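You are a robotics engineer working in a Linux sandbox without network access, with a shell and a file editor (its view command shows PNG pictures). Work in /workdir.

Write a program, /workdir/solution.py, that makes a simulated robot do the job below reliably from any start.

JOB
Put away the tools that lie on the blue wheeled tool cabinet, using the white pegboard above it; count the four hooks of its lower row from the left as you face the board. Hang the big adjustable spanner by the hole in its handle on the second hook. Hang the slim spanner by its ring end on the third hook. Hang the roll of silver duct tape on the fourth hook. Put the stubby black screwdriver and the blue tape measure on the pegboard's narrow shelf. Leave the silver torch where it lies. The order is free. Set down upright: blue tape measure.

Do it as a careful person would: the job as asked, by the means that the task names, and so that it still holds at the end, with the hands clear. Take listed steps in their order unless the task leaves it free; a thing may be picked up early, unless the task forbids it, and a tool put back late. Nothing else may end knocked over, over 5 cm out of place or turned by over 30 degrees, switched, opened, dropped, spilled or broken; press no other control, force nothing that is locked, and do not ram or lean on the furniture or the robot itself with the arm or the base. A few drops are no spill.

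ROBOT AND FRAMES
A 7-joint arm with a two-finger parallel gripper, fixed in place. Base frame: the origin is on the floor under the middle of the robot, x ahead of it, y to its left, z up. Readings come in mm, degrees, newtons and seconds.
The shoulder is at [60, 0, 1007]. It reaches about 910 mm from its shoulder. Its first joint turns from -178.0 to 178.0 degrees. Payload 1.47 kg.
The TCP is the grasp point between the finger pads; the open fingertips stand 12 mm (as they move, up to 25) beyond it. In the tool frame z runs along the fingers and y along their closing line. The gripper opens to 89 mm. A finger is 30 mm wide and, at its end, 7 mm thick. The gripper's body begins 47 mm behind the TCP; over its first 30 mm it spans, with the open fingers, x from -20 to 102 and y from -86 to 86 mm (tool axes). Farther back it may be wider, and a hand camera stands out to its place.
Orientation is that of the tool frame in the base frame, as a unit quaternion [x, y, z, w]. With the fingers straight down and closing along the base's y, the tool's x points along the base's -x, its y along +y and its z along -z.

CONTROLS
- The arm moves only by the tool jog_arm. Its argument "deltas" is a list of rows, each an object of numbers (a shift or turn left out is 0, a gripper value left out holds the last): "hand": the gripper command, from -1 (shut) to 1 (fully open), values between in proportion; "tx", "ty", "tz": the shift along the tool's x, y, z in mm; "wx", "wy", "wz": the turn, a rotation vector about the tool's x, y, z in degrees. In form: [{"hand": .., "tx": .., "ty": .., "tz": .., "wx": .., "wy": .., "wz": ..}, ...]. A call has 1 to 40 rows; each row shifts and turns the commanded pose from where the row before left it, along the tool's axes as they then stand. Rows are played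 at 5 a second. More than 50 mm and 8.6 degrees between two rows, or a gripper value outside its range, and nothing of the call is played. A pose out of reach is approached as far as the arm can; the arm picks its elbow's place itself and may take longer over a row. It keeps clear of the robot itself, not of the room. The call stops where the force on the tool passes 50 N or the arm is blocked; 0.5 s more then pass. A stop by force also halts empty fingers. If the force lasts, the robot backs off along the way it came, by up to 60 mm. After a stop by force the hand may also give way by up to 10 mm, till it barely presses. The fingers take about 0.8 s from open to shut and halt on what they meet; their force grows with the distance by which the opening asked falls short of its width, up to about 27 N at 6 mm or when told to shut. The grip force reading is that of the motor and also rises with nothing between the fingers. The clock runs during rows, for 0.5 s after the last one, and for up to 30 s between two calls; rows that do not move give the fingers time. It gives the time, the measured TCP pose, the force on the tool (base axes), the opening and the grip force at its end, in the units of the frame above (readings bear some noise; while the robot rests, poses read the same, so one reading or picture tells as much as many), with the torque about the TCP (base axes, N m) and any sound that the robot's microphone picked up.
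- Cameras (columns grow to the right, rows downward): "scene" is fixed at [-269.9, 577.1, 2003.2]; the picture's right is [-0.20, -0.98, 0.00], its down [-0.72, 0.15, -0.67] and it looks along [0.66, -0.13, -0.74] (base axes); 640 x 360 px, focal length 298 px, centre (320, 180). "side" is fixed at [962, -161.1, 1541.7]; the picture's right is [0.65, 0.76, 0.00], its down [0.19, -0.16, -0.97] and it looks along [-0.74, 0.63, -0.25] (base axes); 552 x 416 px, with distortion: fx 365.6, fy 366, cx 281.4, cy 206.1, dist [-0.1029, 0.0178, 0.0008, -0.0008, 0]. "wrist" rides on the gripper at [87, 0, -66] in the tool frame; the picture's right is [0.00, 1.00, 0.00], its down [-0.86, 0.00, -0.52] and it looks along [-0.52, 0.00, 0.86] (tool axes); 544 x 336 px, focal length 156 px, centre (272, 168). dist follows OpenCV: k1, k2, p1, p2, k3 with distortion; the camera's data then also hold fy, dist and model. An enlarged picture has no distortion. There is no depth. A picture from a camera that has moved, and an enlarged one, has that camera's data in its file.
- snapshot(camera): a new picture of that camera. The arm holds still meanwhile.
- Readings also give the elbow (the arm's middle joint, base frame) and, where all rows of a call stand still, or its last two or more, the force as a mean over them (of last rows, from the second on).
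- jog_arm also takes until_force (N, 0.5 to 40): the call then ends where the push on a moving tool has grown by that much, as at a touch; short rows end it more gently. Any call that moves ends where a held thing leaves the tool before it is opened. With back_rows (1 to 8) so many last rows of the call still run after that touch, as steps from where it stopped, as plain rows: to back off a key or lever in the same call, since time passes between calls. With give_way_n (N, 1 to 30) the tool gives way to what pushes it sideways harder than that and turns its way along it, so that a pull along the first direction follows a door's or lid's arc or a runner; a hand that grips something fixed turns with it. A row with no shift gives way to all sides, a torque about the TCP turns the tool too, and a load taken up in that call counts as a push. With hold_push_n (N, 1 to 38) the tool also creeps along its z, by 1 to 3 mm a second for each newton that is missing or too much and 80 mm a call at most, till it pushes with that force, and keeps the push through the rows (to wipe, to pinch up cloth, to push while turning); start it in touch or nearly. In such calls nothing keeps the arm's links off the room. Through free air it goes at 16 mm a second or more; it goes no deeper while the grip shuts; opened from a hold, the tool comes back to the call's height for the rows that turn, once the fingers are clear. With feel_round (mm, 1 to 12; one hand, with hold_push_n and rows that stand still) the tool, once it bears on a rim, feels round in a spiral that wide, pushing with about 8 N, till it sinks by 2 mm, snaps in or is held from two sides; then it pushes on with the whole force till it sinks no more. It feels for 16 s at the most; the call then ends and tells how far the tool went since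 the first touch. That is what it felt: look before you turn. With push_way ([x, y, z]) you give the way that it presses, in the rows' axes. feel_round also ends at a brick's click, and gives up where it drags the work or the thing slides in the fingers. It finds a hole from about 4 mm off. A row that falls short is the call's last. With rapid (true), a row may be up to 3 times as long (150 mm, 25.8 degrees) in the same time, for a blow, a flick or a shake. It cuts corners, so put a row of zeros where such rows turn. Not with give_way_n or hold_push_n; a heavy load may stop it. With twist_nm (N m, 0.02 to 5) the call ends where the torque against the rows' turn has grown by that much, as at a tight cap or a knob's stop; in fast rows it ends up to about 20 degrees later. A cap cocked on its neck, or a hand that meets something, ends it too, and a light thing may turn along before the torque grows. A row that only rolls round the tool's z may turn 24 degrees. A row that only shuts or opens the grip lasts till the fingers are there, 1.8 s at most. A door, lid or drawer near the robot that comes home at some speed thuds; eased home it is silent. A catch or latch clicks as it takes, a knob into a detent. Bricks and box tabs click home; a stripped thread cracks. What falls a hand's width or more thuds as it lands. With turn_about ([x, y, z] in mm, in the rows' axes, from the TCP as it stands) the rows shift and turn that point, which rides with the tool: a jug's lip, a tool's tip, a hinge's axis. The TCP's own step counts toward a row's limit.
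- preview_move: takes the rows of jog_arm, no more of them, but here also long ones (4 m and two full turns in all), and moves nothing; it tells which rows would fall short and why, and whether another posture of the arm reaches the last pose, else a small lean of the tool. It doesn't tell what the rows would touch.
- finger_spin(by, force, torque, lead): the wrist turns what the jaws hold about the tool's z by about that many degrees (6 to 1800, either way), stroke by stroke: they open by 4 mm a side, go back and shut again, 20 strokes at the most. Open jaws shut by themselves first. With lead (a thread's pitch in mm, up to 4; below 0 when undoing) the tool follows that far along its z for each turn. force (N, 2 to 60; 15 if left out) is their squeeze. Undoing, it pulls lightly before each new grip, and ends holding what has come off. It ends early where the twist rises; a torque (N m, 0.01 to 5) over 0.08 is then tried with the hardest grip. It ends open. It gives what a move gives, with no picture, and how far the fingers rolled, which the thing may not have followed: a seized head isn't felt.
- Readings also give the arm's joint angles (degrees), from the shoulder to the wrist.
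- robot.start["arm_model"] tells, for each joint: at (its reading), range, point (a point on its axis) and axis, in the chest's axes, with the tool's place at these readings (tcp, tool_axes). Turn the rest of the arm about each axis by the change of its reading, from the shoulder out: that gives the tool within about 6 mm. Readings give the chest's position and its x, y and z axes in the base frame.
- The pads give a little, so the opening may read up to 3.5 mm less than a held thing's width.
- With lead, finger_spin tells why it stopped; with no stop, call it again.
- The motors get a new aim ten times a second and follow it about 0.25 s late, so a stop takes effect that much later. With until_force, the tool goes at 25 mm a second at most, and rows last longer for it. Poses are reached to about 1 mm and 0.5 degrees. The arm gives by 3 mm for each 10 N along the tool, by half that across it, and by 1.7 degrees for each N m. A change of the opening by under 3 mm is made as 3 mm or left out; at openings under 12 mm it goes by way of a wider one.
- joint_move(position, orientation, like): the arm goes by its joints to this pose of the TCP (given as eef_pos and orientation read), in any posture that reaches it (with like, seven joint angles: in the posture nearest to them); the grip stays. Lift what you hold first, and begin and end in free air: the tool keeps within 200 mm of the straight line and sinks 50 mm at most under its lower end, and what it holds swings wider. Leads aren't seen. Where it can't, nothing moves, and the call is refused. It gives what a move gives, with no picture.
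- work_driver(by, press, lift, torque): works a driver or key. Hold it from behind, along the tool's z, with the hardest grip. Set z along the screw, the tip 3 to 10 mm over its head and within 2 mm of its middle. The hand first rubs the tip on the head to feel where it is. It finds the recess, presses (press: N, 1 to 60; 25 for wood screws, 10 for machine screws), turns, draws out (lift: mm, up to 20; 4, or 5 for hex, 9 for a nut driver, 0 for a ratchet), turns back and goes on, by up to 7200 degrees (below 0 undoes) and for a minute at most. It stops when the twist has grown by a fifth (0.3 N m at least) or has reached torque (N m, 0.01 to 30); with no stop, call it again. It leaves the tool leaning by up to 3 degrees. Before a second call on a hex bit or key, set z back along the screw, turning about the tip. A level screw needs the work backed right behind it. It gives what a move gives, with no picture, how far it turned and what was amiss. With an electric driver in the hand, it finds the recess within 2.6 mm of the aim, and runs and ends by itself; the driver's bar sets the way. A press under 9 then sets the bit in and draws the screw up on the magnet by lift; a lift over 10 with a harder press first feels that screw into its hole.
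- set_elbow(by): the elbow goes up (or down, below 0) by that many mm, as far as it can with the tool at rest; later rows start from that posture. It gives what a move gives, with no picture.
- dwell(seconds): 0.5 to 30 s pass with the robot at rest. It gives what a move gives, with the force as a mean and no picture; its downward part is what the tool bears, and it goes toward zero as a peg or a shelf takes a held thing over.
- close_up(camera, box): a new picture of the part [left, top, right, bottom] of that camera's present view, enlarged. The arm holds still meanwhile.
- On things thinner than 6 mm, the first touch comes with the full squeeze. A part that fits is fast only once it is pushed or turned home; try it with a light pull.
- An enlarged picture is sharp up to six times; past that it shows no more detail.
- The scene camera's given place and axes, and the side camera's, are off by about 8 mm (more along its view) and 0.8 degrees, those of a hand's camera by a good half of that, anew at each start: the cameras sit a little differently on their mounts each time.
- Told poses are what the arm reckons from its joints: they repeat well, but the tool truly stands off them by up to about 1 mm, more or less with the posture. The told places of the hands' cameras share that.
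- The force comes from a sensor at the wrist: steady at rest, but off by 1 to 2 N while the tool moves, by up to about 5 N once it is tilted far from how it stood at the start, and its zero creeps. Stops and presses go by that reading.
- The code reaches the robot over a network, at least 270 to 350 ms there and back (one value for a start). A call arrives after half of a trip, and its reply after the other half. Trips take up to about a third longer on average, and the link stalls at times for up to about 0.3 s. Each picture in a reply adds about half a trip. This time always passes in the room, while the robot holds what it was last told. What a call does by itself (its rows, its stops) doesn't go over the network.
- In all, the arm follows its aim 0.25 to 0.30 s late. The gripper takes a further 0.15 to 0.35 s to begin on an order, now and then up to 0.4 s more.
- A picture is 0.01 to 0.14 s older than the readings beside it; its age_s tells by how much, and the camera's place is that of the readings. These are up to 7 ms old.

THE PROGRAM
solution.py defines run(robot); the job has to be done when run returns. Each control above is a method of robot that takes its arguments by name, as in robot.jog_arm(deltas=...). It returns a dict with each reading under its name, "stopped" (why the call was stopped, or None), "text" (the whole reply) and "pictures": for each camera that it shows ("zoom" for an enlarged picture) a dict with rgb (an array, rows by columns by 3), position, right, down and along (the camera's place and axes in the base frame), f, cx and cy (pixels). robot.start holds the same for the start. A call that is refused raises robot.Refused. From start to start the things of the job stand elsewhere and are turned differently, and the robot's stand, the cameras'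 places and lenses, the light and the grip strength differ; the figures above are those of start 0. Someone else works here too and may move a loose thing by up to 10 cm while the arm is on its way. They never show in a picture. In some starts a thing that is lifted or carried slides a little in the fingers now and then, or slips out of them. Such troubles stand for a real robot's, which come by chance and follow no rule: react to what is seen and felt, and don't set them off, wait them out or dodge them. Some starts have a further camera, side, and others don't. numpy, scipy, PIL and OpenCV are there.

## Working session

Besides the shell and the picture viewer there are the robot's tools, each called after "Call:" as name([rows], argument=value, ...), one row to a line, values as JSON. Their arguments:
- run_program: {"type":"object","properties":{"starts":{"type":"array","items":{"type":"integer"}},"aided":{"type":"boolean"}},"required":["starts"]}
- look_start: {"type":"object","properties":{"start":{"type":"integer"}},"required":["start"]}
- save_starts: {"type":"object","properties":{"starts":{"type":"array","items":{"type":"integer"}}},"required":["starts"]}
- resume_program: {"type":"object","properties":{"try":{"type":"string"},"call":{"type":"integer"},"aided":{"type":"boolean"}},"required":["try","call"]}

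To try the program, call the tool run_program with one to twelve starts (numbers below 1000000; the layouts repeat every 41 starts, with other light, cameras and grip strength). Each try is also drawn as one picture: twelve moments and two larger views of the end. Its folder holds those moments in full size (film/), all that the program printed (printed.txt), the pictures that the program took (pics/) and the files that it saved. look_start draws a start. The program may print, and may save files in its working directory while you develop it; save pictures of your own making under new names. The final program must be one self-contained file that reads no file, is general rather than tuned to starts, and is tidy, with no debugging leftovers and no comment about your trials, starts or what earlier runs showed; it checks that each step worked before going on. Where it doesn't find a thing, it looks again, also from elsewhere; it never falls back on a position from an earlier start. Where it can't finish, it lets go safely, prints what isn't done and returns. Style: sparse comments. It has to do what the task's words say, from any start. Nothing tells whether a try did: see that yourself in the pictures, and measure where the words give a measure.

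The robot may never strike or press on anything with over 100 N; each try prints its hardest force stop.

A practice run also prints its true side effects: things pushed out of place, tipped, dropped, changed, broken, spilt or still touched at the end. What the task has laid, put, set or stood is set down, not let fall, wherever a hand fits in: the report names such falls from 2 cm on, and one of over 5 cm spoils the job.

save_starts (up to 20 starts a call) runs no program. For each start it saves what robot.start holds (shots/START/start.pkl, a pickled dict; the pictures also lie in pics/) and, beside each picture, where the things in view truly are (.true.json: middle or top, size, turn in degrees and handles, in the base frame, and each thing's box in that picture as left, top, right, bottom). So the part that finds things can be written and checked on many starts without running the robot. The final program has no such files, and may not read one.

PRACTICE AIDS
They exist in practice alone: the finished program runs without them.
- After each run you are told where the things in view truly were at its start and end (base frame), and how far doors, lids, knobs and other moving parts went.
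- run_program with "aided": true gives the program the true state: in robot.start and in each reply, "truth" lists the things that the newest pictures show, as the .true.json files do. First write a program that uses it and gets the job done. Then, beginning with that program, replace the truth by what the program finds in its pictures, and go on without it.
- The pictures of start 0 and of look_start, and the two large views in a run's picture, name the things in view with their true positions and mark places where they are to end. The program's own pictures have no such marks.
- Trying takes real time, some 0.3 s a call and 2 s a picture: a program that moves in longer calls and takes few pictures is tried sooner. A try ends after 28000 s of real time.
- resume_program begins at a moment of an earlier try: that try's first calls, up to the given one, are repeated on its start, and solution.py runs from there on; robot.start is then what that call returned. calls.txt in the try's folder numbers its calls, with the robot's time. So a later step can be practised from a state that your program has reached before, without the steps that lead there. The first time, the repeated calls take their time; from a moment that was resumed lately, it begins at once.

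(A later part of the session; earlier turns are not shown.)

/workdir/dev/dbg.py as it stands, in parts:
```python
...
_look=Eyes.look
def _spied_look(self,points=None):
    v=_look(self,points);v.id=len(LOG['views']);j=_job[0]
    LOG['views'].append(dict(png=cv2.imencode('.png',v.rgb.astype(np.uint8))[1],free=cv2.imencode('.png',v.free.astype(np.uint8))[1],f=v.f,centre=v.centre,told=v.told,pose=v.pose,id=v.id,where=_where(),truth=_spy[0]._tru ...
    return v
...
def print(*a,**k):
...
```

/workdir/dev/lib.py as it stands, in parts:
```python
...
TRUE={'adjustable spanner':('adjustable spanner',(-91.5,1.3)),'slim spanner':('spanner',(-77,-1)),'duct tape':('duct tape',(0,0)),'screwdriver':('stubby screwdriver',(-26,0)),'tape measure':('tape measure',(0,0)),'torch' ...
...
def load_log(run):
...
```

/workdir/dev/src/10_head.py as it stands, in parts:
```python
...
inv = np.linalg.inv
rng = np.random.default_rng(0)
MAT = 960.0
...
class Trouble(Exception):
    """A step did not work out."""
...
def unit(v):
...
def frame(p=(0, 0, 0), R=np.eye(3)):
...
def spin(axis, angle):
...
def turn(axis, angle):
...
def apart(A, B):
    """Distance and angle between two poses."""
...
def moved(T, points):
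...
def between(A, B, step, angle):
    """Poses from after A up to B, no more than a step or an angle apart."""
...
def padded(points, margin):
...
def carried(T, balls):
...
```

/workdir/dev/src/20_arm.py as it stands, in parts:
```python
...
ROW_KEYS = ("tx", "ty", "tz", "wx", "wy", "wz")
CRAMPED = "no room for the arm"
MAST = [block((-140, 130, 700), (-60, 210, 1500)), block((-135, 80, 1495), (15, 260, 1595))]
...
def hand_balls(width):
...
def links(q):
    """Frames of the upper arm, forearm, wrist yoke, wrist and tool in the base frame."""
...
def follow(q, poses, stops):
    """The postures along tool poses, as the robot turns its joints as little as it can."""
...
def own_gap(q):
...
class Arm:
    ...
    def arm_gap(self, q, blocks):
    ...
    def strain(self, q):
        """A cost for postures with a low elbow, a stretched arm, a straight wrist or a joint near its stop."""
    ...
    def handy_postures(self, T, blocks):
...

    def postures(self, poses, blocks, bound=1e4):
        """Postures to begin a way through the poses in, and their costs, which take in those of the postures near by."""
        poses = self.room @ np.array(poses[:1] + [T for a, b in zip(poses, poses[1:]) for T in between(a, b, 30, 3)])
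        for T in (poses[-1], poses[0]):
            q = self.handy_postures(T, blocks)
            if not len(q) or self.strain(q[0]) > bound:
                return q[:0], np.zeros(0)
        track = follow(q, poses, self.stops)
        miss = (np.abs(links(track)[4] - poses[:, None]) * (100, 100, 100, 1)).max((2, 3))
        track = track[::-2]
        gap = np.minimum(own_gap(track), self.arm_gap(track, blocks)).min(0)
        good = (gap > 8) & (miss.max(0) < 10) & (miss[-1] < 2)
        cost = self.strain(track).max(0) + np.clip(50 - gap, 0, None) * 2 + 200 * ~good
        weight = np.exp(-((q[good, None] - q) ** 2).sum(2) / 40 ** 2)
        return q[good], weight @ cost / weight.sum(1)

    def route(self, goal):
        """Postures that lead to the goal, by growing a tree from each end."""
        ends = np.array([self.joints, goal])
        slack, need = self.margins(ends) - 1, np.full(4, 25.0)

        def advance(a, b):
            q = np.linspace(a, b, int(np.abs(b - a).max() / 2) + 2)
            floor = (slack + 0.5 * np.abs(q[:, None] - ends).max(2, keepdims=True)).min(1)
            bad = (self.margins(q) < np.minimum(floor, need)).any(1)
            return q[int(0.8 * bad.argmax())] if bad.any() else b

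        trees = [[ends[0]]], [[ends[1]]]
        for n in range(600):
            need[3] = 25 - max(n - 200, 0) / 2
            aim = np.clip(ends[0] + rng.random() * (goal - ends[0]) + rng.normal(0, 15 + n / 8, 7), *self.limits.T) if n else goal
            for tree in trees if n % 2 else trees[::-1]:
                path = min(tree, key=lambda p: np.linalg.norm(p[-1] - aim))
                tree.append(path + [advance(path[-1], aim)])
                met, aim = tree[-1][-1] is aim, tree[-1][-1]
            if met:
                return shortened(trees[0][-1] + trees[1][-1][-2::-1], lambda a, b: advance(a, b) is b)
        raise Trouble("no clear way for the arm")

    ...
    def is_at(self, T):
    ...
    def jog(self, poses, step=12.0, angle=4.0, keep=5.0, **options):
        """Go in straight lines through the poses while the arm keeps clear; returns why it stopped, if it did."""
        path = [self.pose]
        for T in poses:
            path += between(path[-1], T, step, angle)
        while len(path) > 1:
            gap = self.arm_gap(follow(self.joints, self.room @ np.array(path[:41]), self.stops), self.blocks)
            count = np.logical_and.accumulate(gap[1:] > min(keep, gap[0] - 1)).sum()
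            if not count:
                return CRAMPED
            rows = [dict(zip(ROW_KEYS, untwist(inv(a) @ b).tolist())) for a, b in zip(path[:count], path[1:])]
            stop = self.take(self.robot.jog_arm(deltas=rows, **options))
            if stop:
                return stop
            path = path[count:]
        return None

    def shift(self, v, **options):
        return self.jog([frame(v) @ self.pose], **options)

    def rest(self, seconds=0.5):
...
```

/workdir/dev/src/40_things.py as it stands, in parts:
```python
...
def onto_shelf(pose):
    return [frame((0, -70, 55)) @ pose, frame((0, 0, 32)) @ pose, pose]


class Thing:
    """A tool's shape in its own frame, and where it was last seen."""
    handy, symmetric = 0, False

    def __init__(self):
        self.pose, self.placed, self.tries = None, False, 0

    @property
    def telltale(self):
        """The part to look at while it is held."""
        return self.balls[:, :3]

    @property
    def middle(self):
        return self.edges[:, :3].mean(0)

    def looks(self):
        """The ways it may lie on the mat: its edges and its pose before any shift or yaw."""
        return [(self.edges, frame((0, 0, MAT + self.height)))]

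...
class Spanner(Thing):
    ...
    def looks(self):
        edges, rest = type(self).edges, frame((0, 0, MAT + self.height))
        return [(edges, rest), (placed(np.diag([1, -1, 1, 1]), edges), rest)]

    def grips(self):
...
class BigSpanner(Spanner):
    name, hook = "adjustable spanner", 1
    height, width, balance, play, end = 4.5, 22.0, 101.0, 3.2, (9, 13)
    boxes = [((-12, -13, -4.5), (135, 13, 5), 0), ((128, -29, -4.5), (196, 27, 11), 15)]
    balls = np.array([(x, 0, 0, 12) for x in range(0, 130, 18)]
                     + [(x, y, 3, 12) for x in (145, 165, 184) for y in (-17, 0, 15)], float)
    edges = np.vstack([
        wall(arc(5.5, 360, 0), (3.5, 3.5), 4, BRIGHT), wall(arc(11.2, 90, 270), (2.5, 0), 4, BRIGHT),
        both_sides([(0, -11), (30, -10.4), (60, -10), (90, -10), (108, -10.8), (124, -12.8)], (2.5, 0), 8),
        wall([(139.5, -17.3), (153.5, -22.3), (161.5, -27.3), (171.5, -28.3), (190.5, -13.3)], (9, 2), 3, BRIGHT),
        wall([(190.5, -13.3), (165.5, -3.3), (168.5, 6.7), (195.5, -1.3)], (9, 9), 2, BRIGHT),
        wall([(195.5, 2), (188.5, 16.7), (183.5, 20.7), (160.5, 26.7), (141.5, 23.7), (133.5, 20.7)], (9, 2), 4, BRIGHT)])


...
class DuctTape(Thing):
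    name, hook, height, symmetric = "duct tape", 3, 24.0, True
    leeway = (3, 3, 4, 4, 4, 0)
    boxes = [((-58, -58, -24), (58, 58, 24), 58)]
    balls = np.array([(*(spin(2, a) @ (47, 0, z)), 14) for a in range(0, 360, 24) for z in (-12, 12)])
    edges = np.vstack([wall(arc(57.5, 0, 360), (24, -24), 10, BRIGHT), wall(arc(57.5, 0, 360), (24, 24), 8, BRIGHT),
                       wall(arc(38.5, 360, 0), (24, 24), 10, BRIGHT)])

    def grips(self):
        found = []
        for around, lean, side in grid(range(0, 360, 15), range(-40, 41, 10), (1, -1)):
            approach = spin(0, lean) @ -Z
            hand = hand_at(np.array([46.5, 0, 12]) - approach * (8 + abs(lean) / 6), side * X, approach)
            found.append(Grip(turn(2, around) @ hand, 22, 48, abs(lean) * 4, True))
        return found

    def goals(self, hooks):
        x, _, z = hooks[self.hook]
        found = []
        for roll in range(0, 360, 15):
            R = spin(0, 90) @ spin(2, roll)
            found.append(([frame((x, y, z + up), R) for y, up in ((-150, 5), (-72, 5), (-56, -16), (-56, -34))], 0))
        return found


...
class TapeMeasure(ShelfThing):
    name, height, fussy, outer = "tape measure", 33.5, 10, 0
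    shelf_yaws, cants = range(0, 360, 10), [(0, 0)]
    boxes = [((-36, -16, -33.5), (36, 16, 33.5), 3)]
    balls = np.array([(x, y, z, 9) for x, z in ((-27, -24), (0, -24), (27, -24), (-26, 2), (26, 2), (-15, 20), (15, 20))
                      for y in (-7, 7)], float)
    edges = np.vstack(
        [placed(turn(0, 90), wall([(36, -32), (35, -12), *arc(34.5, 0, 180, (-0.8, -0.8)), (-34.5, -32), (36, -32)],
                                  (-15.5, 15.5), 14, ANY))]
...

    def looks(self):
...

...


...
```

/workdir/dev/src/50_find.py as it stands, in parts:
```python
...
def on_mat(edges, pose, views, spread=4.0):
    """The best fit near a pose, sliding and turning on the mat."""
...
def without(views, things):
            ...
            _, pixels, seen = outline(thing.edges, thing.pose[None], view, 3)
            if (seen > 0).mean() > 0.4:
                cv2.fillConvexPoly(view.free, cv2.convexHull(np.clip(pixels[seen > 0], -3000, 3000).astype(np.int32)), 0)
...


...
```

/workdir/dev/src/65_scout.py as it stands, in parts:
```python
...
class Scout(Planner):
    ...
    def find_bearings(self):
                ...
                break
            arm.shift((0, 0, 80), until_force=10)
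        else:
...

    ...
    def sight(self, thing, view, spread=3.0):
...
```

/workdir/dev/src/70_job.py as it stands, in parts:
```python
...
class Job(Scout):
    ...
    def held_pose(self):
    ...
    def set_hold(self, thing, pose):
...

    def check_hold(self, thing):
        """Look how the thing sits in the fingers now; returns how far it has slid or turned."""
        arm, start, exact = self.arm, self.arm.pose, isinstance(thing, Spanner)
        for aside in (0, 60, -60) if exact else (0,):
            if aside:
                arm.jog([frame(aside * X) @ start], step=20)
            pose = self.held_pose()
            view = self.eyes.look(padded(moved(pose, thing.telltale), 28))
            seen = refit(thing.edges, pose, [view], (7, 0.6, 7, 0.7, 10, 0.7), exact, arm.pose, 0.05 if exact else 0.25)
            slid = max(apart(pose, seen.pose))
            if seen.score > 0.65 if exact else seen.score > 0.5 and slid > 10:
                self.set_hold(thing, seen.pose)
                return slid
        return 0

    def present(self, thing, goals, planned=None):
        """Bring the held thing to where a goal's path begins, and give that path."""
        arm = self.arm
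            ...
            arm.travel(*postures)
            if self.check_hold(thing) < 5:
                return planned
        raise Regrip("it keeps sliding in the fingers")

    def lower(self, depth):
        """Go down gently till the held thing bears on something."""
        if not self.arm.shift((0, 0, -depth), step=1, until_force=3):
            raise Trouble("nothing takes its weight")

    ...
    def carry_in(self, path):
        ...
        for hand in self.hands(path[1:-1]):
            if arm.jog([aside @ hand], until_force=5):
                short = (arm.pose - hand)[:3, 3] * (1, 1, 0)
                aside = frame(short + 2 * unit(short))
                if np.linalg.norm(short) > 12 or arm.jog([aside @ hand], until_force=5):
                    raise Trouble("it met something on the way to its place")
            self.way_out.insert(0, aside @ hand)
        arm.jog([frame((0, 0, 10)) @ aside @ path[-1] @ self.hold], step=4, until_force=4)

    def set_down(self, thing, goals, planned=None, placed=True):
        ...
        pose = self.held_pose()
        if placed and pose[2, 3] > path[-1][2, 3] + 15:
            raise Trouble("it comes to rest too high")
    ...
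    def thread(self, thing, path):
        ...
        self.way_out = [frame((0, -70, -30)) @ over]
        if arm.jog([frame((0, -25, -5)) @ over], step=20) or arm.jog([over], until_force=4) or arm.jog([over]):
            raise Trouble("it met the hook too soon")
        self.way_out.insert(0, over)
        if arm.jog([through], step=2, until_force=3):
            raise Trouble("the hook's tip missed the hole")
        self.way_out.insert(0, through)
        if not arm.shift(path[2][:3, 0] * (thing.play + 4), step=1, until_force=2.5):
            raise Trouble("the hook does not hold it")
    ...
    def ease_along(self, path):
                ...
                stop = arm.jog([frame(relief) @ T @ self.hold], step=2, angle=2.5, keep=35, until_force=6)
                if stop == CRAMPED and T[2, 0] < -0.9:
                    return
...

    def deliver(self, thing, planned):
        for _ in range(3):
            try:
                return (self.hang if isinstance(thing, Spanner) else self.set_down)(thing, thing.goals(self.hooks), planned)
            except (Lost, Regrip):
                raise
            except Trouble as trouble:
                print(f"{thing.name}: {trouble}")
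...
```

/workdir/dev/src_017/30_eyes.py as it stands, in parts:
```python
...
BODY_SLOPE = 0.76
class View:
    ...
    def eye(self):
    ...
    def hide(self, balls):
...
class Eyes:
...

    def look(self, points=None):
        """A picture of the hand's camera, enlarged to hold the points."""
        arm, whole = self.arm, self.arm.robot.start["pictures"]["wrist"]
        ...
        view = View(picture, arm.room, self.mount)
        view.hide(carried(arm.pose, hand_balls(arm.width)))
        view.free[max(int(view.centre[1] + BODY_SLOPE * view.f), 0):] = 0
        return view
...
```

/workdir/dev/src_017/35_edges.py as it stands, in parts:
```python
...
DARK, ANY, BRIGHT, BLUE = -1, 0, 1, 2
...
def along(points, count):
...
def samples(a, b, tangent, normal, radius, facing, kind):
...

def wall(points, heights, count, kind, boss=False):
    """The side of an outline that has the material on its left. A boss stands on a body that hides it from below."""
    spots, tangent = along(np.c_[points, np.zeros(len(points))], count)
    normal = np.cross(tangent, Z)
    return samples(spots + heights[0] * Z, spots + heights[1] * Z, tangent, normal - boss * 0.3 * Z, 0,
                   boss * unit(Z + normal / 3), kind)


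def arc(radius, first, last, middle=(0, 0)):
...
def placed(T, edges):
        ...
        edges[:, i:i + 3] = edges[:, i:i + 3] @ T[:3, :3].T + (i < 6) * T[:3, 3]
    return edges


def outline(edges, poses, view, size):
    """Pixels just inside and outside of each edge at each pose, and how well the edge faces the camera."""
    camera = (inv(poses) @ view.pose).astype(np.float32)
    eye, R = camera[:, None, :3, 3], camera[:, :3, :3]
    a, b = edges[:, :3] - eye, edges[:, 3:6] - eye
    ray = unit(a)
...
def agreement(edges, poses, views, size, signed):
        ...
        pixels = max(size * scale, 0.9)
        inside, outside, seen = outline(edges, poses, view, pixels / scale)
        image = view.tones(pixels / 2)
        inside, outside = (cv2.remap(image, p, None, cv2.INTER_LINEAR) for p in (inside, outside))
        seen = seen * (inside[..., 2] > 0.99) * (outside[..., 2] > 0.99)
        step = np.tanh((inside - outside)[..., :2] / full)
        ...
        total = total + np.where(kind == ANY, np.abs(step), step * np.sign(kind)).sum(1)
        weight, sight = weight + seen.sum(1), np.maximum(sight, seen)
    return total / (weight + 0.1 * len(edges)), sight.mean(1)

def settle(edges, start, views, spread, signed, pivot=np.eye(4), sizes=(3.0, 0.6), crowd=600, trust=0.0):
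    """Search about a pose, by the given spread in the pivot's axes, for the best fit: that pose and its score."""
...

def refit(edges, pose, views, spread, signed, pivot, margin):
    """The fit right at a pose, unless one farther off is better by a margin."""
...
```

```bash
cd /workdir/dev; cp -r src src_020; cat t_bench.py; python t_bench.py "tape measure" 020 | tail -25
```

```text
exec(open('/workdir/dev/lib.py').read())
# replay logged fits of one thing with the present model; prints errors against the truth
name=sys.argv[1];runs=sys.argv[2].split(',');cls={t.name:t for t in (TapeMeasure,Screwdriver,DuctTape)}[name]
nm,off=TRUE[name]
for run in sorted(sum([glob.glob(f'/workdir/runs/{r}*') for r in runs],[])):
  L=load_log(os.path.basename(run))
  for k,f in enumerate(L['fits']):
    w=f['where'][1]
    if f['where'][0]!=name or 'search' in w or f['spread'][0]<1: continue
    vs=[L['V'][i] for i in f['views']];t=[v.th[nm] for v in vs if nm in v.th]
    if not t: continue
    t=t[0];v=vs[0]
    T=inv(v.room)@frame(t['centre'],spin(2,t['yaw']))
    if T[:3,0]@f['pose'][:3,0]<0: T=T@turn(2,180)
    T=T@frame((*off,0))
    if 'check_hold' in w: r=settle(cls.edges,f['start'],vs,f['spread'],False,v.tool,crowd=1200,trust=0.006)
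    elif 'is_in_place' in w: r=settle(cls.edges,f['start'],vs,cls.leeway,False,f['start'],trust=0.005)
    elif 'refit<pick' in w: r=settle(cls.edges,f['start'],vs,f['spread'],True,frame(f['start'][:3,3]),crowd=1200,trust=0.006)
    else: r=on_mat(cls.edges,f['start'],vs,f['spread'][0])
    n=settle(cls.edges,T,vs,(.5,.5,.5,.5,.5,.5),f['signed'],T,(1.5,.6),100,0.01)
    print(os.path.basename(run)[4:],k,w[:24].ljust(24),'old',untwist(inv(T)@f['pose']).round(1),f"{f['score']:.2f}",' new',untwist(inv(T)@r.pose).round(1),f'{r.score:.2f} s{r.sight:.2f} true {n.score:.2f}')
start25 30 on_mat<sight<confirm<pic old [-0.6 -0.6  0.5  0.   0.   7.8] 0.49  new [-0.2 -0.5  0.5  0.   0.   7.4] 0.48 s0.54 true 0.46
start25 32 survey<recover           old [-122.3  -84.  -993.     0.     0.   -61.3] 0.81  new [-108.  -183.4 -993.    -0.    -0.  -111.2] 0.15 s0.53 true 0.59
start25 37 on_mat<survey<recover    old [0.3 2.2 0.5 0.  0.  0.5] 0.72  new [-0.5  1.7  0.5  0.   0.  -0.1] 0.70 s0.78 true 0.69
start25 38 on_mat<sight<confirm<pic old [-0.3 -0.9  0.5  0.   0.   7.9] 0.50  new [-0.3 -0.8  0.5  0.   0.   7.8] 0.50 s0.55 true 0.45
start25 40 refit<pick<put_away      old [-0.2  1.7  0.5  0.   0.   2.2] 0.45  new [-0.3  1.7  0.5  0.   0.   2.2] 0.46 s0.34 true 0.45
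start25 42 refit<check_hold<present old [-1.2  1.1 -1.6  0.5  1.7  0.1] 0.39  new [-2.1  0.9  0.9  0.6  4.5  0.9] 0.39 s0.22 true 0.37
start25 43 is_in_place<put_away     old [ 1.3 -0.8  2.6 -2.8  0.9  4.9] 0.67  new [ 0.9  4.7  0.5  3.3 -0.7 -5.3] 0.73 s0.53 true 0.59
start25 68 is_in_place<inspect      old [ 0.5 -1.9  0.3 -2.   1.7  7.1] 0.72  new [ 0.3 -1.9  0.1 -1.9  1.8  7.3] 0.72 s0.54 true 0.50
start26 34 on_mat<survey<recover    old [ 0.4 -1.3  0.5  0.   0.  -0.3] 0.66  new [ 0.5 -1.3  0.5  0.   0.  -0.2] 0.66 s0.75 true 0.65
start26 43 on_mat<sight<confirm<pic old [ 0.6 -3.1  0.5  0.   0.   3.3] 0.49  new [ 0.4 -3.   0.5  0.   0.   3.4] 0.49 s0.51 true 0.50
start26 48 refit<pick<put_away      old [ 1.7 -0.3  0.5  0.   0.  -1.7] 0.53  new [  1.9   6.7   0.5   0.    0.  -15.4] 0.56 s0.34 true 0.52
start26 50 refit<check_hold<present old [ 2.6  0.9  4.7 -0.5  4.   0.9] 0.48  new [ 3.1  0.9  5.  -0.5  4.1  0.8] 0.48 s0.24 true 0.35
start26 51 on_mat<sight<confirm<pic old [ 0.4 -3.   0.5  0.   0.   8.3] 0.46  new [ 0.4 -3.   0.5  0.   0.   8.1] 0.46 s0.52 true 0.47
start26 53 refit<pick<put_away      old [-0.4 -1.8  0.5  0.   0.   4.1] 0.38  new [-0.4 -1.8  0.5  0.   0.   4.2] 0.39 s0.33 true 0.35
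start26 55 refit<check_hold<present old [-3.6 -0.5  2.7 -0.2  7.3  0.5] 0.40  new [-4.2 -0.7  2.6 -0.5  8.7  0.7] 0.43 s0.22 true 0.39
start26 56 is_in_place<put_away     old [ 0.6  2.9  0.4  2.6 -0.8 -4.8] 0.74  new [-0.6  3.  -0.8  2.7 -0.5 -4.8] 0.74 s0.52 true 0.61
start26 137 is_in_place<inspect      old [-4.3  0.6  0.2  1.4 -0.3  1.3] 0.79  new [-4.2  0.6  0.2  1.4  0.2  1.2] 0.79 s0.54 true 0.78
start27 23 on_mat<sight<confirm<pic old [ 1.7 -0.2  0.5  0.   0.  -6.3] 0.65  new [ 1.5  1.   0.5  0.   0.  -6.6] 0.68 s0.69 true 0.68
start27 25 refit<pick<put_away      old [ 1.8  2.   0.5  0.   0.  -5.9] 0.69  new [ 1.7  2.4  0.5  0.   0.  -6.3] 0.70 s0.50 true 0.63
start27 27 refit<check_hold<present old [ 1.5  3.  -1.7 -5.8  0.4 -5. ] 0.68  new [ 1.5  2.7 -1.3 -1.9 -0.2 -5.1] 0.61 s0.37 true 0.59
start27 28 on_mat<sight<confirm<pic old [ 1.3  1.4  0.5  0.   0.  -0.2] 0.67  new [ 1.4  1.4  0.5  0.   0.  -0.2] 0.67 s0.57 true 0.61
start27 30 refit<pick<put_away      old [ 1.2  1.3  0.5  0.   0.  -0.8] 0.64  new [1.  0.9 0.5 0.  0.  1.1] 0.62 s0.43 true 0.62
start27 32 refit<check_hold<present old [ 1.   0.6 -2.   2.   0.4  0.7] 0.76  new [ 1.   0.6 -2.2  1.8  0.4  0.6] 0.76 s0.36 true 0.72
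start27 33 is_in_place<put_away     old [ 2.2  1.  -1.3  0.3 -0.1  0.2] 0.77  new [ 2.2  0.9 -1.1  0.3  0.3  0.2] 0.77 s0.64 true 0.74
start27 62 is_in_place<inspect      old [ 2.2  1.9  0.6 -0.6 -0.5 -1.3] 0.82  new [ 2.   3.1  0.2 -0.7  0.4  0.5] 0.82 s0.68 true 0.73
```

```bash
cd /workdir/dev; python - <<'E'
import re
def sub(f,a,b,n=1):
    s=open('src/'+f).read();assert s.count(a)>=1,(f,a);open('src/'+f,'w').write(s.replace(a,b) if n==0 else s.replace(a,b,n))
sub('35_edges.py','''def wall(points, heights, count, kind, boss=False):
    """The side of an outline that has the material on its left. A boss stands on a body that hides it from below."""
    spots, tangent = along(np.c_[points, np.zeros(len(points))], count)
    normal = np.cross(tangent, Z)
    return samples(spots + heights[0] * Z, spots + heights[1] * Z, tangent, normal - boss * 0.3 * Z, 0,
                   boss * unit(Z + normal / 3), kind)
''','''def wall(points, heights, count, kind, rim=0):
    """The side of an outline that has the material on its left.

    With rim it is hidden from below, and seen edge-on it shows its upper (1) or lower (-1) rim.
    """
    spots, tangent = along(np.c_[points, np.zeros(len(points))], count)
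    normal = np.cross(tangent, Z)
    return samples(spots + heights[0] * Z, spots + heights[1] * Z, tangent, normal + rim * 0.25 * Z, 0,
                   abs(rim) * unit(Z + normal / 3), kind)


def crest(x, z, radius, side, facing):
    """Where a face that is rounded about y turns out of sight."""
    spots, _ = along([(x, -11, z), (x, 11, z)], 2)
    return samples(spots, spots, Y, side * X, radius, facing * X, ANY)
''')
sub('35_edges.py','''    return edges


def outline(''','''    return edges


def mirrored(edges):
    return placed(np.diag([1, -1, 1, 1]), edges)


def outline(''')
sub('40_things.py','''        edges, rest = type(self).edges, frame((0, 0, MAT + self.height))
        return [(edges, rest), (placed(np.diag([1, -1, 1, 1]), edges), rest)]
''','''        return [(edges, frame((0, 0, MAT + self.height))) for edges in (type(self).edges, mirrored(type(self).edges))]
''')
s=open('src/40_things.py').read()
a=s.index("    edges = np.vstack(\n        [placed(turn(0, 90), wall([(36");b=s.index("    def looks(self):\n        return super().looks() + [(self.edges")
s=s[:a]+'''    flank = placed(turn(0, 90), np.vstack([
        wall([(36, -32), (35, -12), *arc(34.8, 0, 180, (-0.8, -0.3)), (-34.5, -32), (36, -32)], (-15, 15), 14, ANY, 1),
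        wall(arc(27.5, 0, 360, (-1.5, 0)), (16, 19), 9, BLUE, -1)]))
    button = placed(frame((-1.5, 0, 0)) @ turn(1, 40.5), wall(arc(1, 0, 360) * (10, 8), (35, 37.5), 4, BLUE, -1))
    edges = np.vstack([flank, mirrored(flank), button, crest(-0.8, -0.3, 34.8, 1, -1), crest(-0.8, -0.3, 34.8, -1, 1),
                       crest(35, -31, 1.5, 1, 1), crest(-33.5, -31, 1.5, -1, -1)])

'''+s[b:]
open('src/40_things.py','w').write(s)
E
cat > t_bench.py <<'E'
exec(open('/workdir/dev/lib.py').read())
# replay logged fits of one thing with the present model; prints errors against the truth
name=sys.argv[1];runs=sys.argv[2].split(',');cls={t.name:t for t in (TapeMeasure,Screwdriver,DuctTape)}[name]
nm,off=TRUE[name];R={}
for run in sorted(sum([glob.glob(f'/workdir/runs/{r}*') for r in runs],[])):
  L=load_log(os.path.basename(run))
  for k,f in enumerate(L['fits']):
    w=f['where'][1]
    if f['where'][0]!=name or 'search' in w or f['spread'][0]<1 or 'check_hold' in w or w.startswith('survey'): continue
    vs=[L['V'][i] for i in f['views']];t=[v.th[nm] for v in vs if nm in v.th]
    if not t: continue
    t=t[0];v=vs[0]
    T=inv(v.room)@frame(t['centre'],spin(2,t['yaw']))
    if T[:3,0]@f['pose'][:3,0]<0: T=T@turn(2,180)
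    T=T@frame((*off,0))
    if apart(T,f['start'])[0]>15 or apart(T,f['start'])[1]>30: continue
    if 'is_in_place' in w: r=settle(cls.edges,f['start'],vs,cls.leeway,False,f['start'],trust=0.005)
    elif 'refit<pick' in w: r=settle(cls.edges,f['start'],vs,f['spread'],True,frame(f['start'][:3,3]),crowd=1200,trust=0.006)
    else: r=on_mat(cls.edges,f['start'],vs,f['spread'][0])
    R.setdefault(w[:16],[]).append((*apart(T,f['pose']),f['score'],f['sight'],*apart(T,r.pose),r.score,r.sight))
for k,a in R.items():
    a=np.array(a);print(k,len(a))
    for nme,fn in (('min',np.min),('p10',lambda a,ax:np.percentile(a,10,ax)),('med',np.median),('p90',lambda a,ax:np.percentile(a,90,ax)),('max',np.max)): print('  ',nme,fn(a,0)[:4],fn(a,0)[4:])
E
python t_bench.py "tape measure" 017,019,020
```

```text
on_mat<sight<con 38
   min [0.6  0.05 0.46 0.42] [0.63 0.01 0.48 0.23]
   p10 [0.94 0.2  0.49 0.42] [0.74 0.1  0.52 0.28]
   med [1.73 1.7  0.52 0.52] [1.91 1.09 0.58 0.35]
   p90 [3.11 6.74 0.69 0.7 ] [3.47 2.7  0.65 0.44]
   max [4.86 8.26 0.75 0.73] [8.57 7.36 0.69 0.46]
refit<pick<put_a 35
   min [0.53 0.03 0.3  0.21] [0.53 0.02 0.37 0.1 ]
   p10 [0.82 0.11 0.32 0.27] [0.76 0.15 0.41 0.16]
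   med [1.8  0.74 0.4  0.32] [1.33 1.2  0.49 0.19]
   p90 [3.63 4.62 0.65 0.43] [3.15 3.57 0.59 0.26]
   max [16.37 19.19  0.69  0.49] [8.34 4.17 0.65 0.3 ]
is_in_place<put_ 24
   min [1.4  0.37 0.6  0.41] [0.66 0.42 0.68 0.26]
   p10 [1.72 0.56 0.64 0.42] [1.3  0.56 0.69 0.27]
   med [2.92 4.22 0.74 0.53] [2.43 1.   0.71 0.36]
   p90 [4.07 6.15 0.8  0.69] [3.05 1.62 0.75 0.42]
   max [4.33 8.33 0.83 0.72] [4.41 2.97 0.76 0.45]
is_in_place<insp 28
   min [1.17 1.33 0.67 0.4 ] [0.9  1.21 0.6  0.24]
   p10 [2.63 1.76 0.72 0.41] [2.58 1.61 0.62 0.26]
   med [4.33 3.39 0.78 0.54] [6.44 2.85 0.7  0.35]
   p90 [9.03 7.64 0.81 0.69] [11.91  7.5   0.75  0.46]
   max [13.88  8.19  0.83  0.74] [13.44 11.86  0.77  0.53]
on_mat<survey<re 11
   min [0.63 0.27 0.66 0.67] [0.69 0.01 0.63 0.49]
   p10 [0.83 0.44 0.69 0.68] [1.27 0.1  0.66 0.5 ]
   med [1.45 0.72 0.7  0.74] [1.72 0.39 0.69 0.53]
   p90 [2.38 1.79 0.74 0.77] [2.61 1.21 0.73 0.62]
   max [3.59 2.12 0.75 0.78] [3.31 1.56 0.73 0.63]
on_mat<survey 1
   min [1.25 0.69 0.69 0.76] [1.38 0.06 0.65 0.62]
   p10 [1.25 0.69 0.69 0.76] [1.38 0.06 0.65 0.62]
   med [1.25 0.69 0.69 0.76] [1.38 0.06 0.65 0.62]
   p90 [1.25 0.69 0.69 0.76] [1.38 0.06 0.65 0.62]
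   max [1.25 0.69 0.69 0.76] [1.38 0.06 0.65 0.62]
```

```bash
cd /workdir/dev; cat > ed.py <<'E'
def sub(f,a,b,n=1):
    s=open('/workdir/dev/src/'+f).read();assert s.count(a)>=1,(f,a);assert n==0 or s.count(a)==1,('many',f,a);open('/workdir/dev/src/'+f,'w').write(s.replace(a,b))
def cut(f,a,b,new):
    s=open('/workdir/dev/src/'+f).read();i=s.index(a);j=s.index(b,i) if b else len(s);open('/workdir/dev/src/'+f,'w').write(s[:i]+new+s[j:])
E
python - <<'E'
exec(open('/workdir/dev/ed.py').read())
sub('35_edges.py','''        inside, outside, seen = outline(edges, poses, view, pixels / scale)
''','''        inside, outside, facing = outline(edges, poses, view, pixels / scale)
''')
sub('35_edges.py','seen = seen * (inside[..., 2] > 0.99)','seen = facing * (inside[..., 2] > 0.99)')
sub('35_edges.py','''        weight, sight = weight + seen.sum(1), np.maximum(sight, seen)
    return total / (weight + 0.1 * len(edges)), sight.mean(1)''','''        weight, sight = weight + seen.sum(1), np.maximum(sight, seen.sum(1) / (facing.sum(1) + 1))
    return total / (weight + 0.1 * len(edges)), sight''')
sub('50_find.py','(seen > 0).mean() > 0.4','(seen > 0).mean() > 0.3')
cut('35_edges.py','def refit(',None,'''def refit(edges, pose, views, spread, signed, pivot, margin, shifts=(np.eye(4),)):
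    """The fit right at a pose, unless one farther off is better by a margin."""
    near = settle(edges, pose, views, np.minimum(spread, 0.5), signed, pivot, (1.5, 0.6), 100, 0.01)
    far = max((settle(edges, S @ pose, views, spread, signed, S @ pivot, crowd=1200, trust=0.006) for S in shifts),
              key=lambda seen: seen.score)
    return far if far.score > near.score + margin else near


''')
E
cat > t_hold_fn.py <<'E'
P={'tape measure':((3.5,0.6,3.5,0.7,6,0.7),(0,10,20,30)),'screwdriver':((7,0.6,7,0.7,10,0.7),(0,)),'duct tape':((7,0.6,7,8,10,3),(0,))}[name]
def fn(edges,pose,v,tool):
    if name!='duct tape':
        v.free=np.ones_like(v.free);v.free[max(int(v.centre[1]+BODY_SLOPE*v.f),0):]=0;v.blurred={}
    global EDGES;EDGES=edges=thing.edges
    down=tool[:3,:3]@(-tool[2,:3]*(1,0,1))
    near=refit(edges,pose,[v],P[0],False,tool,5)
    return near,refit(edges,pose,[v],P[0],False,tool,-5,frame(np.outer(P[1],down)))
E
python t_hold.py "tape measure";python t_hold.py "duct tape"
```

```text
016_start1   30 w 71.9 true slide [-4. -1.  1.] tilt 1 | near 0.42 far 0.57 sight 0.69 err [-1. -0.  2.] ang 15   2.1
016_start1   31 w 71.9 true slide [-1. -1. -0.] tilt 6 | near 0.56 far 0.58 sight 0.68 err [-2. -1.  1.] ang 4   2.1
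016_start1   34 w 31.9 true slide [ 0.  1. -0.] tilt 1 | near 0.64 far 0.64 sight 0.95 err [ 1.  1. -0.] ang 1   2.1
016_start3   20 w 72.0 true slide [-0. -1.  1.] tilt 0 | near 0.64 far 0.66 sight 0.98 err [ 0. -2.  2.] ang 4   2.1
016_start4   28 w 72.2 true slide [-1. -0.  2.] tilt 1 | near 0.65 far 0.66 sight 0.98 err [-2. -1.  2.] ang 2   2.1
016_start5   20 w 72.0 true slide [-1. -0. -2.] tilt 1 | near 0.48 far 0.64 sight 0.98 err [-1.  2. -4.] ang 8   2.1
016_start5   21 w 72.0 true slide [ 0. -5. -3.] tilt 8 | near 0.57 far 0.63 sight 0.98 err [ 1. -3. -1.] ang 2   2.1
017_start11  20 w 66.6 true slide [  0.   0. -32.] tilt 1 | near 0.21 far 0.70 sight 0.99 err [ 2. -1.  2.] ang 5 BIG  2.1
017_start11  21 w 66.6 true slide [ 2. -1.  1.] tilt 3 | near 0.69 far 0.70 sight 0.99 err [ 3. -1.  1.] ang 1   2.1
017_start11  24 w 72.0 true slide [ 0. -1. -1.] tilt 2 | near 0.43 far 0.54 sight 0.86 err [ 0.  3. -4.] ang 10   2.1
017_start13  20 w 32.0 true slide [-1.  0. -0.] tilt 0 | near 0.46 far 0.49 sight 0.95 err [-1. -1. -4.] ang 8   2.1
017_start23  37 w 72.0 true slide [-1.  0.  1.] tilt 0 | near 0.53 far 0.60 sight 0.98 err [ 0. -1.  4.] ang 1   2.1
017_start6   23 w 32.0 true slide [ 0.  1. -1.] tilt 0 | near 0.55 far 0.58 sight 0.98 err [ 0. -1. -1.] ang 5   2.1
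017_start7   20 w 72.0 true slide [ 1.  1. -0.] tilt 1 | near 0.65 far 0.68 sight 0.98 err [ 1. -2.  3.] ang 5   2.1
017_start8   20 w 72.0 true slide [ 1. -1. -1.] tilt 0 | near 0.57 far 0.57 sight 0.99 err [ 0. -1. -0.] ang 1   2.1
019_start12  28 w 31.9 true slide [-0.  2.  0.] tilt 0 | near 0.62 far 0.62 sight 0.98 err [ 1. -1.  2.] ang 4   2.1
019_start14  23 w 71.9 true slide [ 1. -1.  0.] tilt 0 | near 0.57 far 0.60 sight 0.99 err [ 2. -1.  4.] ang 3   2.1
019_start15  20 w 31.9 true slide [-0. -0. -4.] tilt 4 | near 0.35 far 0.50 sight 0.97 err [-0. -2.  5.] ang 3   2.1
019_start16  35 w 31.9 true slide [ 0.  1. -2.] tilt 3 | near 0.41 far 0.60 sight 0.98 err [ 1. -2.  4.] ang 4   2.0
019_start6   23 w 32.0 true slide [-1.  0. -1.] tilt 0 | near 0.53 far 0.59 sight 0.98 err [-0.  0. -2.] ang 4   2.1
019_start9   26 w 31.9 true slide [ 0. -1. -0.] tilt 0 | near 0.61 far 0.61 sight 0.98 err [-0. -1.  0.] ang 1   2.0
020_start0   56 w 32.1 true slide [-0.  1.  0.] tilt 1 | near 0.63 far 0.63 sight 0.98 err [-0.  1. -0.] ang 1   2.0
020_start10  26 w 72.0 true slide [-1. -1.  0.] tilt 0 | near 0.67 far 0.67 sight 0.98 err [-1. -1.  1.] ang 1   2.0
020_start16  20 w 31.9 true slide [-0.  2. -0.] tilt 0 | near 0.50 far 0.63 sight 0.98 err [ 0. -2.  1.] ang 5   2.0
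020_start17  20 w 32.0 true slide [  5.  -7. -38.] tilt 26 | near 0.16 far 0.47 sight 0.92 err [ 3. -3. -5.] ang 2 BIG  2.0
020_start17  21 w 32.0 true slide [  7. -12. -33.] tilt 41 | near 0.17 far 0.34 sight 0.92 err [  6.  -9. -15.] ang 7 BIG WRONG 2.1
020_start17  22 w 32.0 true slide [  7. -11. -32.] tilt 41 | near 0.24 far 0.35 sight 0.90 err [ 5. -5.  0.] ang 2 BIG WRONG 2.1
020_start17  23 w 32.0 true slide [ 12.   2. -34.] tilt 37 | near 0.31 far 0.41 sight 0.89 err [ 5.  1. -2.] ang 3 BIG  2.1
020_start17  32 w 32.0 true slide [  0.   3. -27.] tilt 1 | near 0.24 far 0.60 sight 0.98 err [-0. -0. -2.] ang 1 BIG  2.0
020_start17  33 w 32.0 true slide [  0.  16. -27.] tilt 28 | near 0.23 far 0.40 sight 0.98 err [-0.  9.  0.] ang 7 BIG WRONG 2.0
020_start17  34 w 32.0 true slide [ -0.  16. -26.] tilt 28 | near 0.25 far 0.41 sight 0.98 err [-0.  9.  1.] ang 9 BIG WRONG 2.0
020_start17  35 w 32.0 true slide [  2.  16. -27.] tilt 27 | near 0.27 far 0.36 sight 0.91 err [  2.  22. -29.] ang 5 BIG WRONG 2.0
020_start17  39 w 32.0 true slide [ 0. -2.  0.] tilt 0 | near 0.64 far 0.66 sight 0.98 err [-1. -2.  2.] ang 3   2.0
020_start19  20 w 31.9 true slide [-1.  2. -1.] tilt 0 | near 0.58 far 0.61 sight 0.98 err [ 1. -2.  4.] ang 4   2.0
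020_start20  28 w 31.8 true slide [-1.  0.  0.] tilt 0 | near 0.50 far 0.52 sight 0.98 err [ 1. -3.  2.] ang 5   2.0
020_start21  20 w 31.9 true slide [ -3.   1. -14.] tilt 10 | near 0.28 far 0.54 sight 0.98 err [-3.  1. -5.] ang 6 BIG  2.0
020_start21  21 w 31.9 true slide [ -3.   1. -15.] tilt 12 | near 0.26 far 0.54 sight 0.98 err [-3.  1. -3.] ang 6 BIG  2.0
020_start21  22 w 31.9 true slide [ -3.   2. -17.] tilt 12 | near 0.25 far 0.56 sight 0.98 err [-3.  1. -3.] ang 8 BIG  2.0
020_start21  23 w 31.9 true slide [ -1.   2. -16.] tilt 12 | near 0.25 far 0.45 sight 0.98 err [ -1.  -2. -10.] ang 18 BIG WRONG 2.0
020_start21  35 w 31.9 true slide [-2.  0.  1.] tilt 0 | near 0.62 far 0.62 sight 0.98 err [-1. -1.  0.] ang 2   2.0
020_start22  28 w 32.0 true slide [-2. -1. -1.] tilt 0 | near 0.65 far 0.65 sight 0.98 err [-2. -2.  1.] ang 2   2.0
020_start24  21 w 32.0 true slide [-2. -0. -0.] tilt 1 | near 0.60 far 0.60 sight 0.98 err [-1. -1. -0.] ang 2   2.0
020_start25  30 w 32.0 true slide [-1. -0.  1.] tilt 0 | near 0.63 far 0.65 sight 0.98 err [-1.  0. -0.] ang 1   2.0
020_start26  28 w 31.9 true slide [ -0.  -1. -10.] tilt 1 | near 0.36 far 0.64 sight 0.99 err [-3.  3. -5.] ang 4 BIG  2.0
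020_start26  31 w 31.9 true slide [ 0.  1. -0.] tilt 0 | near 0.60 far 0.63 sight 0.98 err [-1. -0. -0.] ang 1   2.0
020_start27  20 w 73.7 true slide [-1.  0. -0.] tilt 0 | near 0.59 far 0.61 sight 0.99 err [-3. -0.  2.] ang 5   2.0
020_start27  23 w 71.9 true slide [-0. -1.  0.] tilt 1 | near 0.65 far 0.66 sight 0.98 err [-1. -0.  0.] ang 1   2.0
016_start1   39 w 22.3 true slide [-0. -1. -1.] tilt 90 | near 0.58 far 0.62 sight 0.64 err [-1. -2. -2.] ang 3   0.6
016_start3   31 w 22.3 true slide [ 1.  1. -1.] tilt 90 | near 0.59 far 0.60 sight 0.51 err [-2.  1. -0.] ang 1   0.5
016_start4   33 w 21.8 true slide [ 0.  0. -0.] tilt 90 | near 0.60 far 0.65 sight 0.52 err [-1. -0.  0.] ang 4   0.5
016_start5   26 w 22.4 true slide [ 0.  1. -2.] tilt 90 | near 0.62 far 0.64 sight 0.58 err [-1.  0. -1.] ang 2   0.5
017_start11  29 w 20.5 true slide [-0.  7. -1.] tilt 89 | near 0.23 far 0.57 sight 0.65 err [-0. -1. -1.] ang 0   0.5
017_start13  33 w 21.8 true slide [-0.  2. -1.] tilt 91 | near 0.18 far 0.60 sight 0.44 err [-2. -2. -1.] ang 5   0.5
017_start23  42 w 22.3 true slide [-1. -1. -0.] tilt 91 | near 0.73 far 0.72 sight 0.61 err [ 1.  0. -0.] ang 3   0.5
017_start6   28 w 21.6 true slide [-0. -1. -1.] tilt 90 | near 0.57 far 0.61 sight 0.45 err [-3.  2. -1.] ang 4   0.5
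017_start7   25 w 20.7 true slide [-0.  0. -1.] tilt 90 | near 0.56 far 0.59 sight 0.47 err [ 1. -0. -0.] ang 2   0.5
017_start8   25 w 23.3 true slide [0. 1. 0.] tilt 92 | near 0.45 far 0.63 sight 0.43 err [-1. -5. -1.] ang 4   0.5
019_start12  33 w 22.1 true slide [1. 4. 1.] tilt 89 | near 0.60 far 0.61 sight 0.47 err [-0.  1.  1.] ang 1   0.5
019_start14  28 w 22.3 true slide [1. 1. 0.] tilt 90 | near 0.60 far 0.62 sight 0.46 err [-1.  2.  1.] ang 4   0.5
019_start15  25 w 22.1 true slide [-0.  3. -1.] tilt 90 | near 0.59 far 0.62 sight 0.61 err [-0. -1.  0.] ang 2   0.5
019_start16  40 w 22.0 true slide [0. 0. 0.] tilt 91 | near 0.51 far 0.58 sight 0.44 err [0. 2. 0.] ang 1   0.5
019_start6   28 w 21.6 true slide [ 1. -0. -0.] tilt 90 | near 0.60 far 0.62 sight 0.45 err [-1.  1. -0.] ang 2   0.5
019_start9   31 w 22.8 true slide [-1.  2.  0.] tilt 97 | near 0.36 far 0.46 sight 0.51 err [-3. -3.  6.] ang 9  WRONG 0.5
020_start0   61 w 21.6 true slide [-0.  0. -0.] tilt 90 | near 0.52 far 0.58 sight 0.44 err [0. 2. 0.] ang 6   0.5
020_start10  22 w 20.8 true slide [-2. -0. -1.] tilt 90 | near 0.62 far 0.60 sight 0.44 err [ 0. -2. -0.] ang 3   0.5
020_start16  25 w 22.0 true slide [ 5.  1. -1.] tilt 90 | near 0.49 far 0.63 sight 0.45 err [-1.  3.  0.] ang 5   0.5
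020_start17  44 w 21.6 true slide [ 0.  1. -1.] tilt 90 | near 0.65 far 0.69 sight 0.47 err [-1. -1. -0.] ang 2   0.5
020_start19  25 w 21.6 true slide [-0.  1. -0.] tilt 90 | near 0.60 far 0.64 sight 0.48 err [-1.  1. -0.] ang 7   0.5
020_start20  33 w 24.1 true slide [-1.  0. -2.] tilt 91 | near 0.62 far 0.71 sight 0.65 err [ 0.  0. -3.] ang 2   0.5
020_start21  40 w 20.5 true slide [-1.  4. -0.] tilt 90 | near 0.68 far 0.71 sight 0.46 err [-2. -0. -0.] ang 3   0.5
020_start22  33 w 22.0 true slide [-2.  1. -1.] tilt 90 | near 0.58 far 0.62 sight 0.46 err [-3.  1. -1.] ang 5   0.5
020_start24  26 w 22.3 true slide [-3.  6. -2.] tilt 92 | near 0.39 far 0.68 sight 0.59 err [-1.  2. -2.] ang 7   0.5
020_start25  35 w 23.2 true slide [-1.  0. -1.] tilt 90 | near 0.59 far 0.63 sight 0.60 err [-1.  1. -0.] ang 1   0.5
020_start26  36 w 24.4 true slide [ 8. 16. -5.] tilt 75 | near 0.11 far 0.63 sight 0.72 err [-0. -0.  1.] ang 22 BIG  0.5
020_start27  28 w 20.5 true slide [ 0. -0. -1.] tilt 90 | near 0.58 far 0.64 sight 0.50 err [-1.  0. -0.] ang 4   0.5
```

```bash
cd /workdir/dev; python - <<'E'
exec(open('/workdir/dev/ed.py').read())
# eyes
sub('30_eyes.py','''    def look(self, points=None):
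        """A picture of the hand's camera, enlarged to hold the points."""''','''    def look(self, points=None, mask_hand=True):
        """A picture of the hand's camera, enlarged to hold the points."""''')
sub('30_eyes.py','''        view.hide(carried(arm.pose, hand_balls(arm.width)))
''','''        if mask_hand:
            view.hide(carried(arm.pose, hand_balls(arm.width)))
''')
sub('dbg.py'.replace('dbg.py','../dbg.py'),'''def _spied_look(self,points=None):
    v=_look(self,points)''','''def _spied_look(self,*a,**k):
    v=_look(self,*a,**k)''')
# things
sub('40_things.py','''    """A tool's shape in its own frame, and where it was last seen."""
    handy, symmetric = 0, False
''','''    """A tool's shape in its own frame, and where it was last seen.

    give is how it may shift and turn in the fingers, sags how far it may sink in them,
    and leeway how it may settle once it is let go.
    """
    handy, symmetric = 0, False
    give, sags = (7, 0.6, 7, 0.7, 10, 0.7), [0]
''')
sub('40_things.py','''    leeway = (3, 3, 4, 4, 4, 0)
''','''    give, leeway = (7, 0.6, 7, 8, 10, 3), (3, 3, 4, 4, 4, 0)
''')
sub('40_things.py','22, 48, abs(lean) * 4, True))','22, 48, abs(lean) * 4, abs(lean) <= 20))')
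sub('40_things.py','''    shelf_yaws, cants = range(0, 360, 10), [(0, 0)]
''','''    shelf_yaws, cants = range(0, 360, 10), [(0, 0)]
    give, sags = (3.5, 0.6, 3.5, 0.7, 6, 0.7), [0, 10, 20, 30]
''')
sub('40_things.py','frame((0, -70, 55)) @ pose','frame((0, -90, 55)) @ pose')
# arm
sub('20_arm.py','CRAMPED = "no room for the arm"','CRAMPED, SHORT = "there is no room for the arm", "the arm falls short"')
cut('20_arm.py','    def postures(self','    def route(','''    def course(self, q, poses, blocks):
        """For postures that begin a way through the poses: whether the arm gets through, and at what cost."""
        poses = self.room @ np.array(poses[:1] + [T for a, b in zip(poses, poses[1:]) for T in between(a, b, 30, 3)])
        track = follow(q, poses, self.stops)
        miss = (np.abs(links(track)[4] - poses[:, None]) * (100, 100, 100, 1)).max((2, 3))
        track = track[::-2]
        gap = np.minimum(own_gap(track), self.arm_gap(track, blocks)).min(0)
        free = ((track > self.stops[:, 0] + 2) & (track < self.stops[:, 1] - 2)).all((0, 2))
        good = free & (gap > 8) & (miss.max(0) < 10) & (miss[-1] < 2)
        return good, self.strain(track).max(0) + np.clip(50 - gap, 0, None) * 2 + 200 * ~good

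    def postures(self, poses, blocks, bound=1e4):
        """Postures to begin a way through the poses in, and their costs, which take in those of the postures near by."""
        for T in (poses[-1], poses[0]):
            q = self.handy_postures(self.room @ T, blocks)
            if not len(q) or self.strain(q[0]) > bound:
                return q[:0], np.zeros(0)
        good, cost = self.course(q, poses, blocks)
        weight = np.exp(-((q[good, None] - q) ** 2).sum(2) / 40 ** 2)
        return q[good], weight @ cost / weight.sum(1)

''')
sub('20_arm.py','''            if stop:
                return stop
            path = path[count:]
        return None

    def shift(self, v, **options):
        return self.jog([frame(v) @ self.pose], **options)
''','''            if stop or not self.is_at(path[count]):
                return stop or SHORT
            path = path[count:]
        return None

    def feel(self, T, force, step=12.0):
        """Go to a pose until a touch; returns whether there was one."""
        stop = self.jog([T], step, until_force=force)
        if stop and "force" not in stop:
            raise Trouble(stop)
        return bool(stop)

    def shifted(self, v):
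        return frame(v) @ self.pose
''')
sub('65_scout.py','arm.shift((0, 0, 80), until_force=10)','arm.jog([arm.shifted(80 * Z)], until_force=10)')
# job
cut('70_job.py','    def check_hold(','    def present(','''    def check_hold(self, thing):
        """Look how the thing sits in the fingers now; returns how far it has slid or turned."""
        arm, start, exact = self.arm, self.arm.pose, isinstance(thing, Spanner)
        sags = frame(np.outer(thing.sags, start[2, 1] * start[:3, 1] - Z))
        for aside in (0, 60, -60) if exact else (0,):
            if aside:
                arm.jog([frame(aside * X) @ start], step=20)
            pose = self.held_pose()
            view = self.eyes.look(padded(moved(pose, thing.telltale), 28), not isinstance(thing, ShelfThing))
            seen = refit(thing.edges, pose, [view], thing.give, exact, arm.pose, 0.05 if exact else 0.23, sags)
            slid = max(apart(pose, seen.pose))
            if seen.score > 0.65 if exact else seen.score > 0.42 and slid > 6:
                self.set_hold(thing, seen.pose)
                return slid
        return 0

''')
sub('70_job.py','''            if self.check_hold(thing) < 5:
                return planned
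''','''            if self.check_hold(thing) < 5:
                return planned
''')
sub('70_job.py','''        if not self.arm.shift((0, 0, -depth), step=1, until_force=3):''','''        if not self.arm.feel(self.arm.shifted(-depth * Z), 3, 1):''')
sub('70_job.py','''            if arm.jog([aside @ hand], until_force=5):
''','''            if arm.feel(aside @ hand, 5):
''')
sub('70_job.py','or arm.jog([aside @ hand], until_force=5):','or arm.feel(aside @ hand, 5):')
sub('70_job.py','arm.jog([frame((0, 0, 10)) @ aside @ path[-1] @ self.hold], step=4, until_force=4)','arm.feel(frame((0, 0, 10)) @ aside @ path[-1] @ self.hold, 4, 4)')
sub('70_job.py','path[-1][2, 3] + 15:','path[-1][2, 3] + (9 if isinstance(thing, ShelfThing) else 15):')
sub('70_job.py','''        if arm.jog([frame((0, -25, -5)) @ over], step=20) or arm.jog([over], until_force=4) or arm.jog([over]):
''','''        if arm.jog([frame((0, -25, -5)) @ over], step=20) or arm.feel(over, 4) or arm.jog([over]):
''')
sub('70_job.py','raise Trouble("it met the hook too soon")','raise Trouble("it did not get over the hook")')
sub('70_job.py','if arm.jog([through], step=2, until_force=3):','if arm.feel(through, 3, 2):')
sub('70_job.py','if not arm.shift(path[2][:3, 0] * (thing.play + 4), step=1, until_force=2.5):','if not arm.feel(arm.shifted(path[2][:3, 0] * (thing.play + 4)), 2.5, 1):')
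sub('70_job.py','if stop == CRAMPED and T[2, 0] < -0.9:','if stop in (CRAMPED, SHORT) and T[2, 0] < -0.9:')
cut('70_job.py','    def deliver(','            except (Lost, Regrip)','''    def deliver(self, thing, planned):
        """Take the held thing to its place, by another way if one fails."""
        for attempt in range(3):
            goals = [(path, cost + 50 * attempt * rng.random()) for path, cost in thing.goals(self.hooks)]
            try:
                return (self.hang if isinstance(thing, Spanner) else self.set_down)(thing, goals, None if attempt else planned)
''')
E
sed -n '/def present/,/def lower/p' src/70_job.py; grep -n "\.shift(" src/*
```

```text
    def present(self, thing, goals, planned=None):
        """Bring the held thing to where a goal's path begins, and give that path."""
        arm = self.arm
        for _ in range(4):
            held = thing, self.hold, arm.width, arm.joints
            path = planned and self.best_goal(*held, [(planned, 0)], 400)
            _, planned, postures = path if path and path[1] else self.best_goal(*held, goals)
            if planned is None:
                raise Regrip("it cannot go there as it is held")
            self.keep_clear()
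            arm.travel(*postures)
            if self.check_hold(thing) < 5:
                return planned
        raise Regrip("it keeps sliding in the fingers")

    def lower(self, depth):
```

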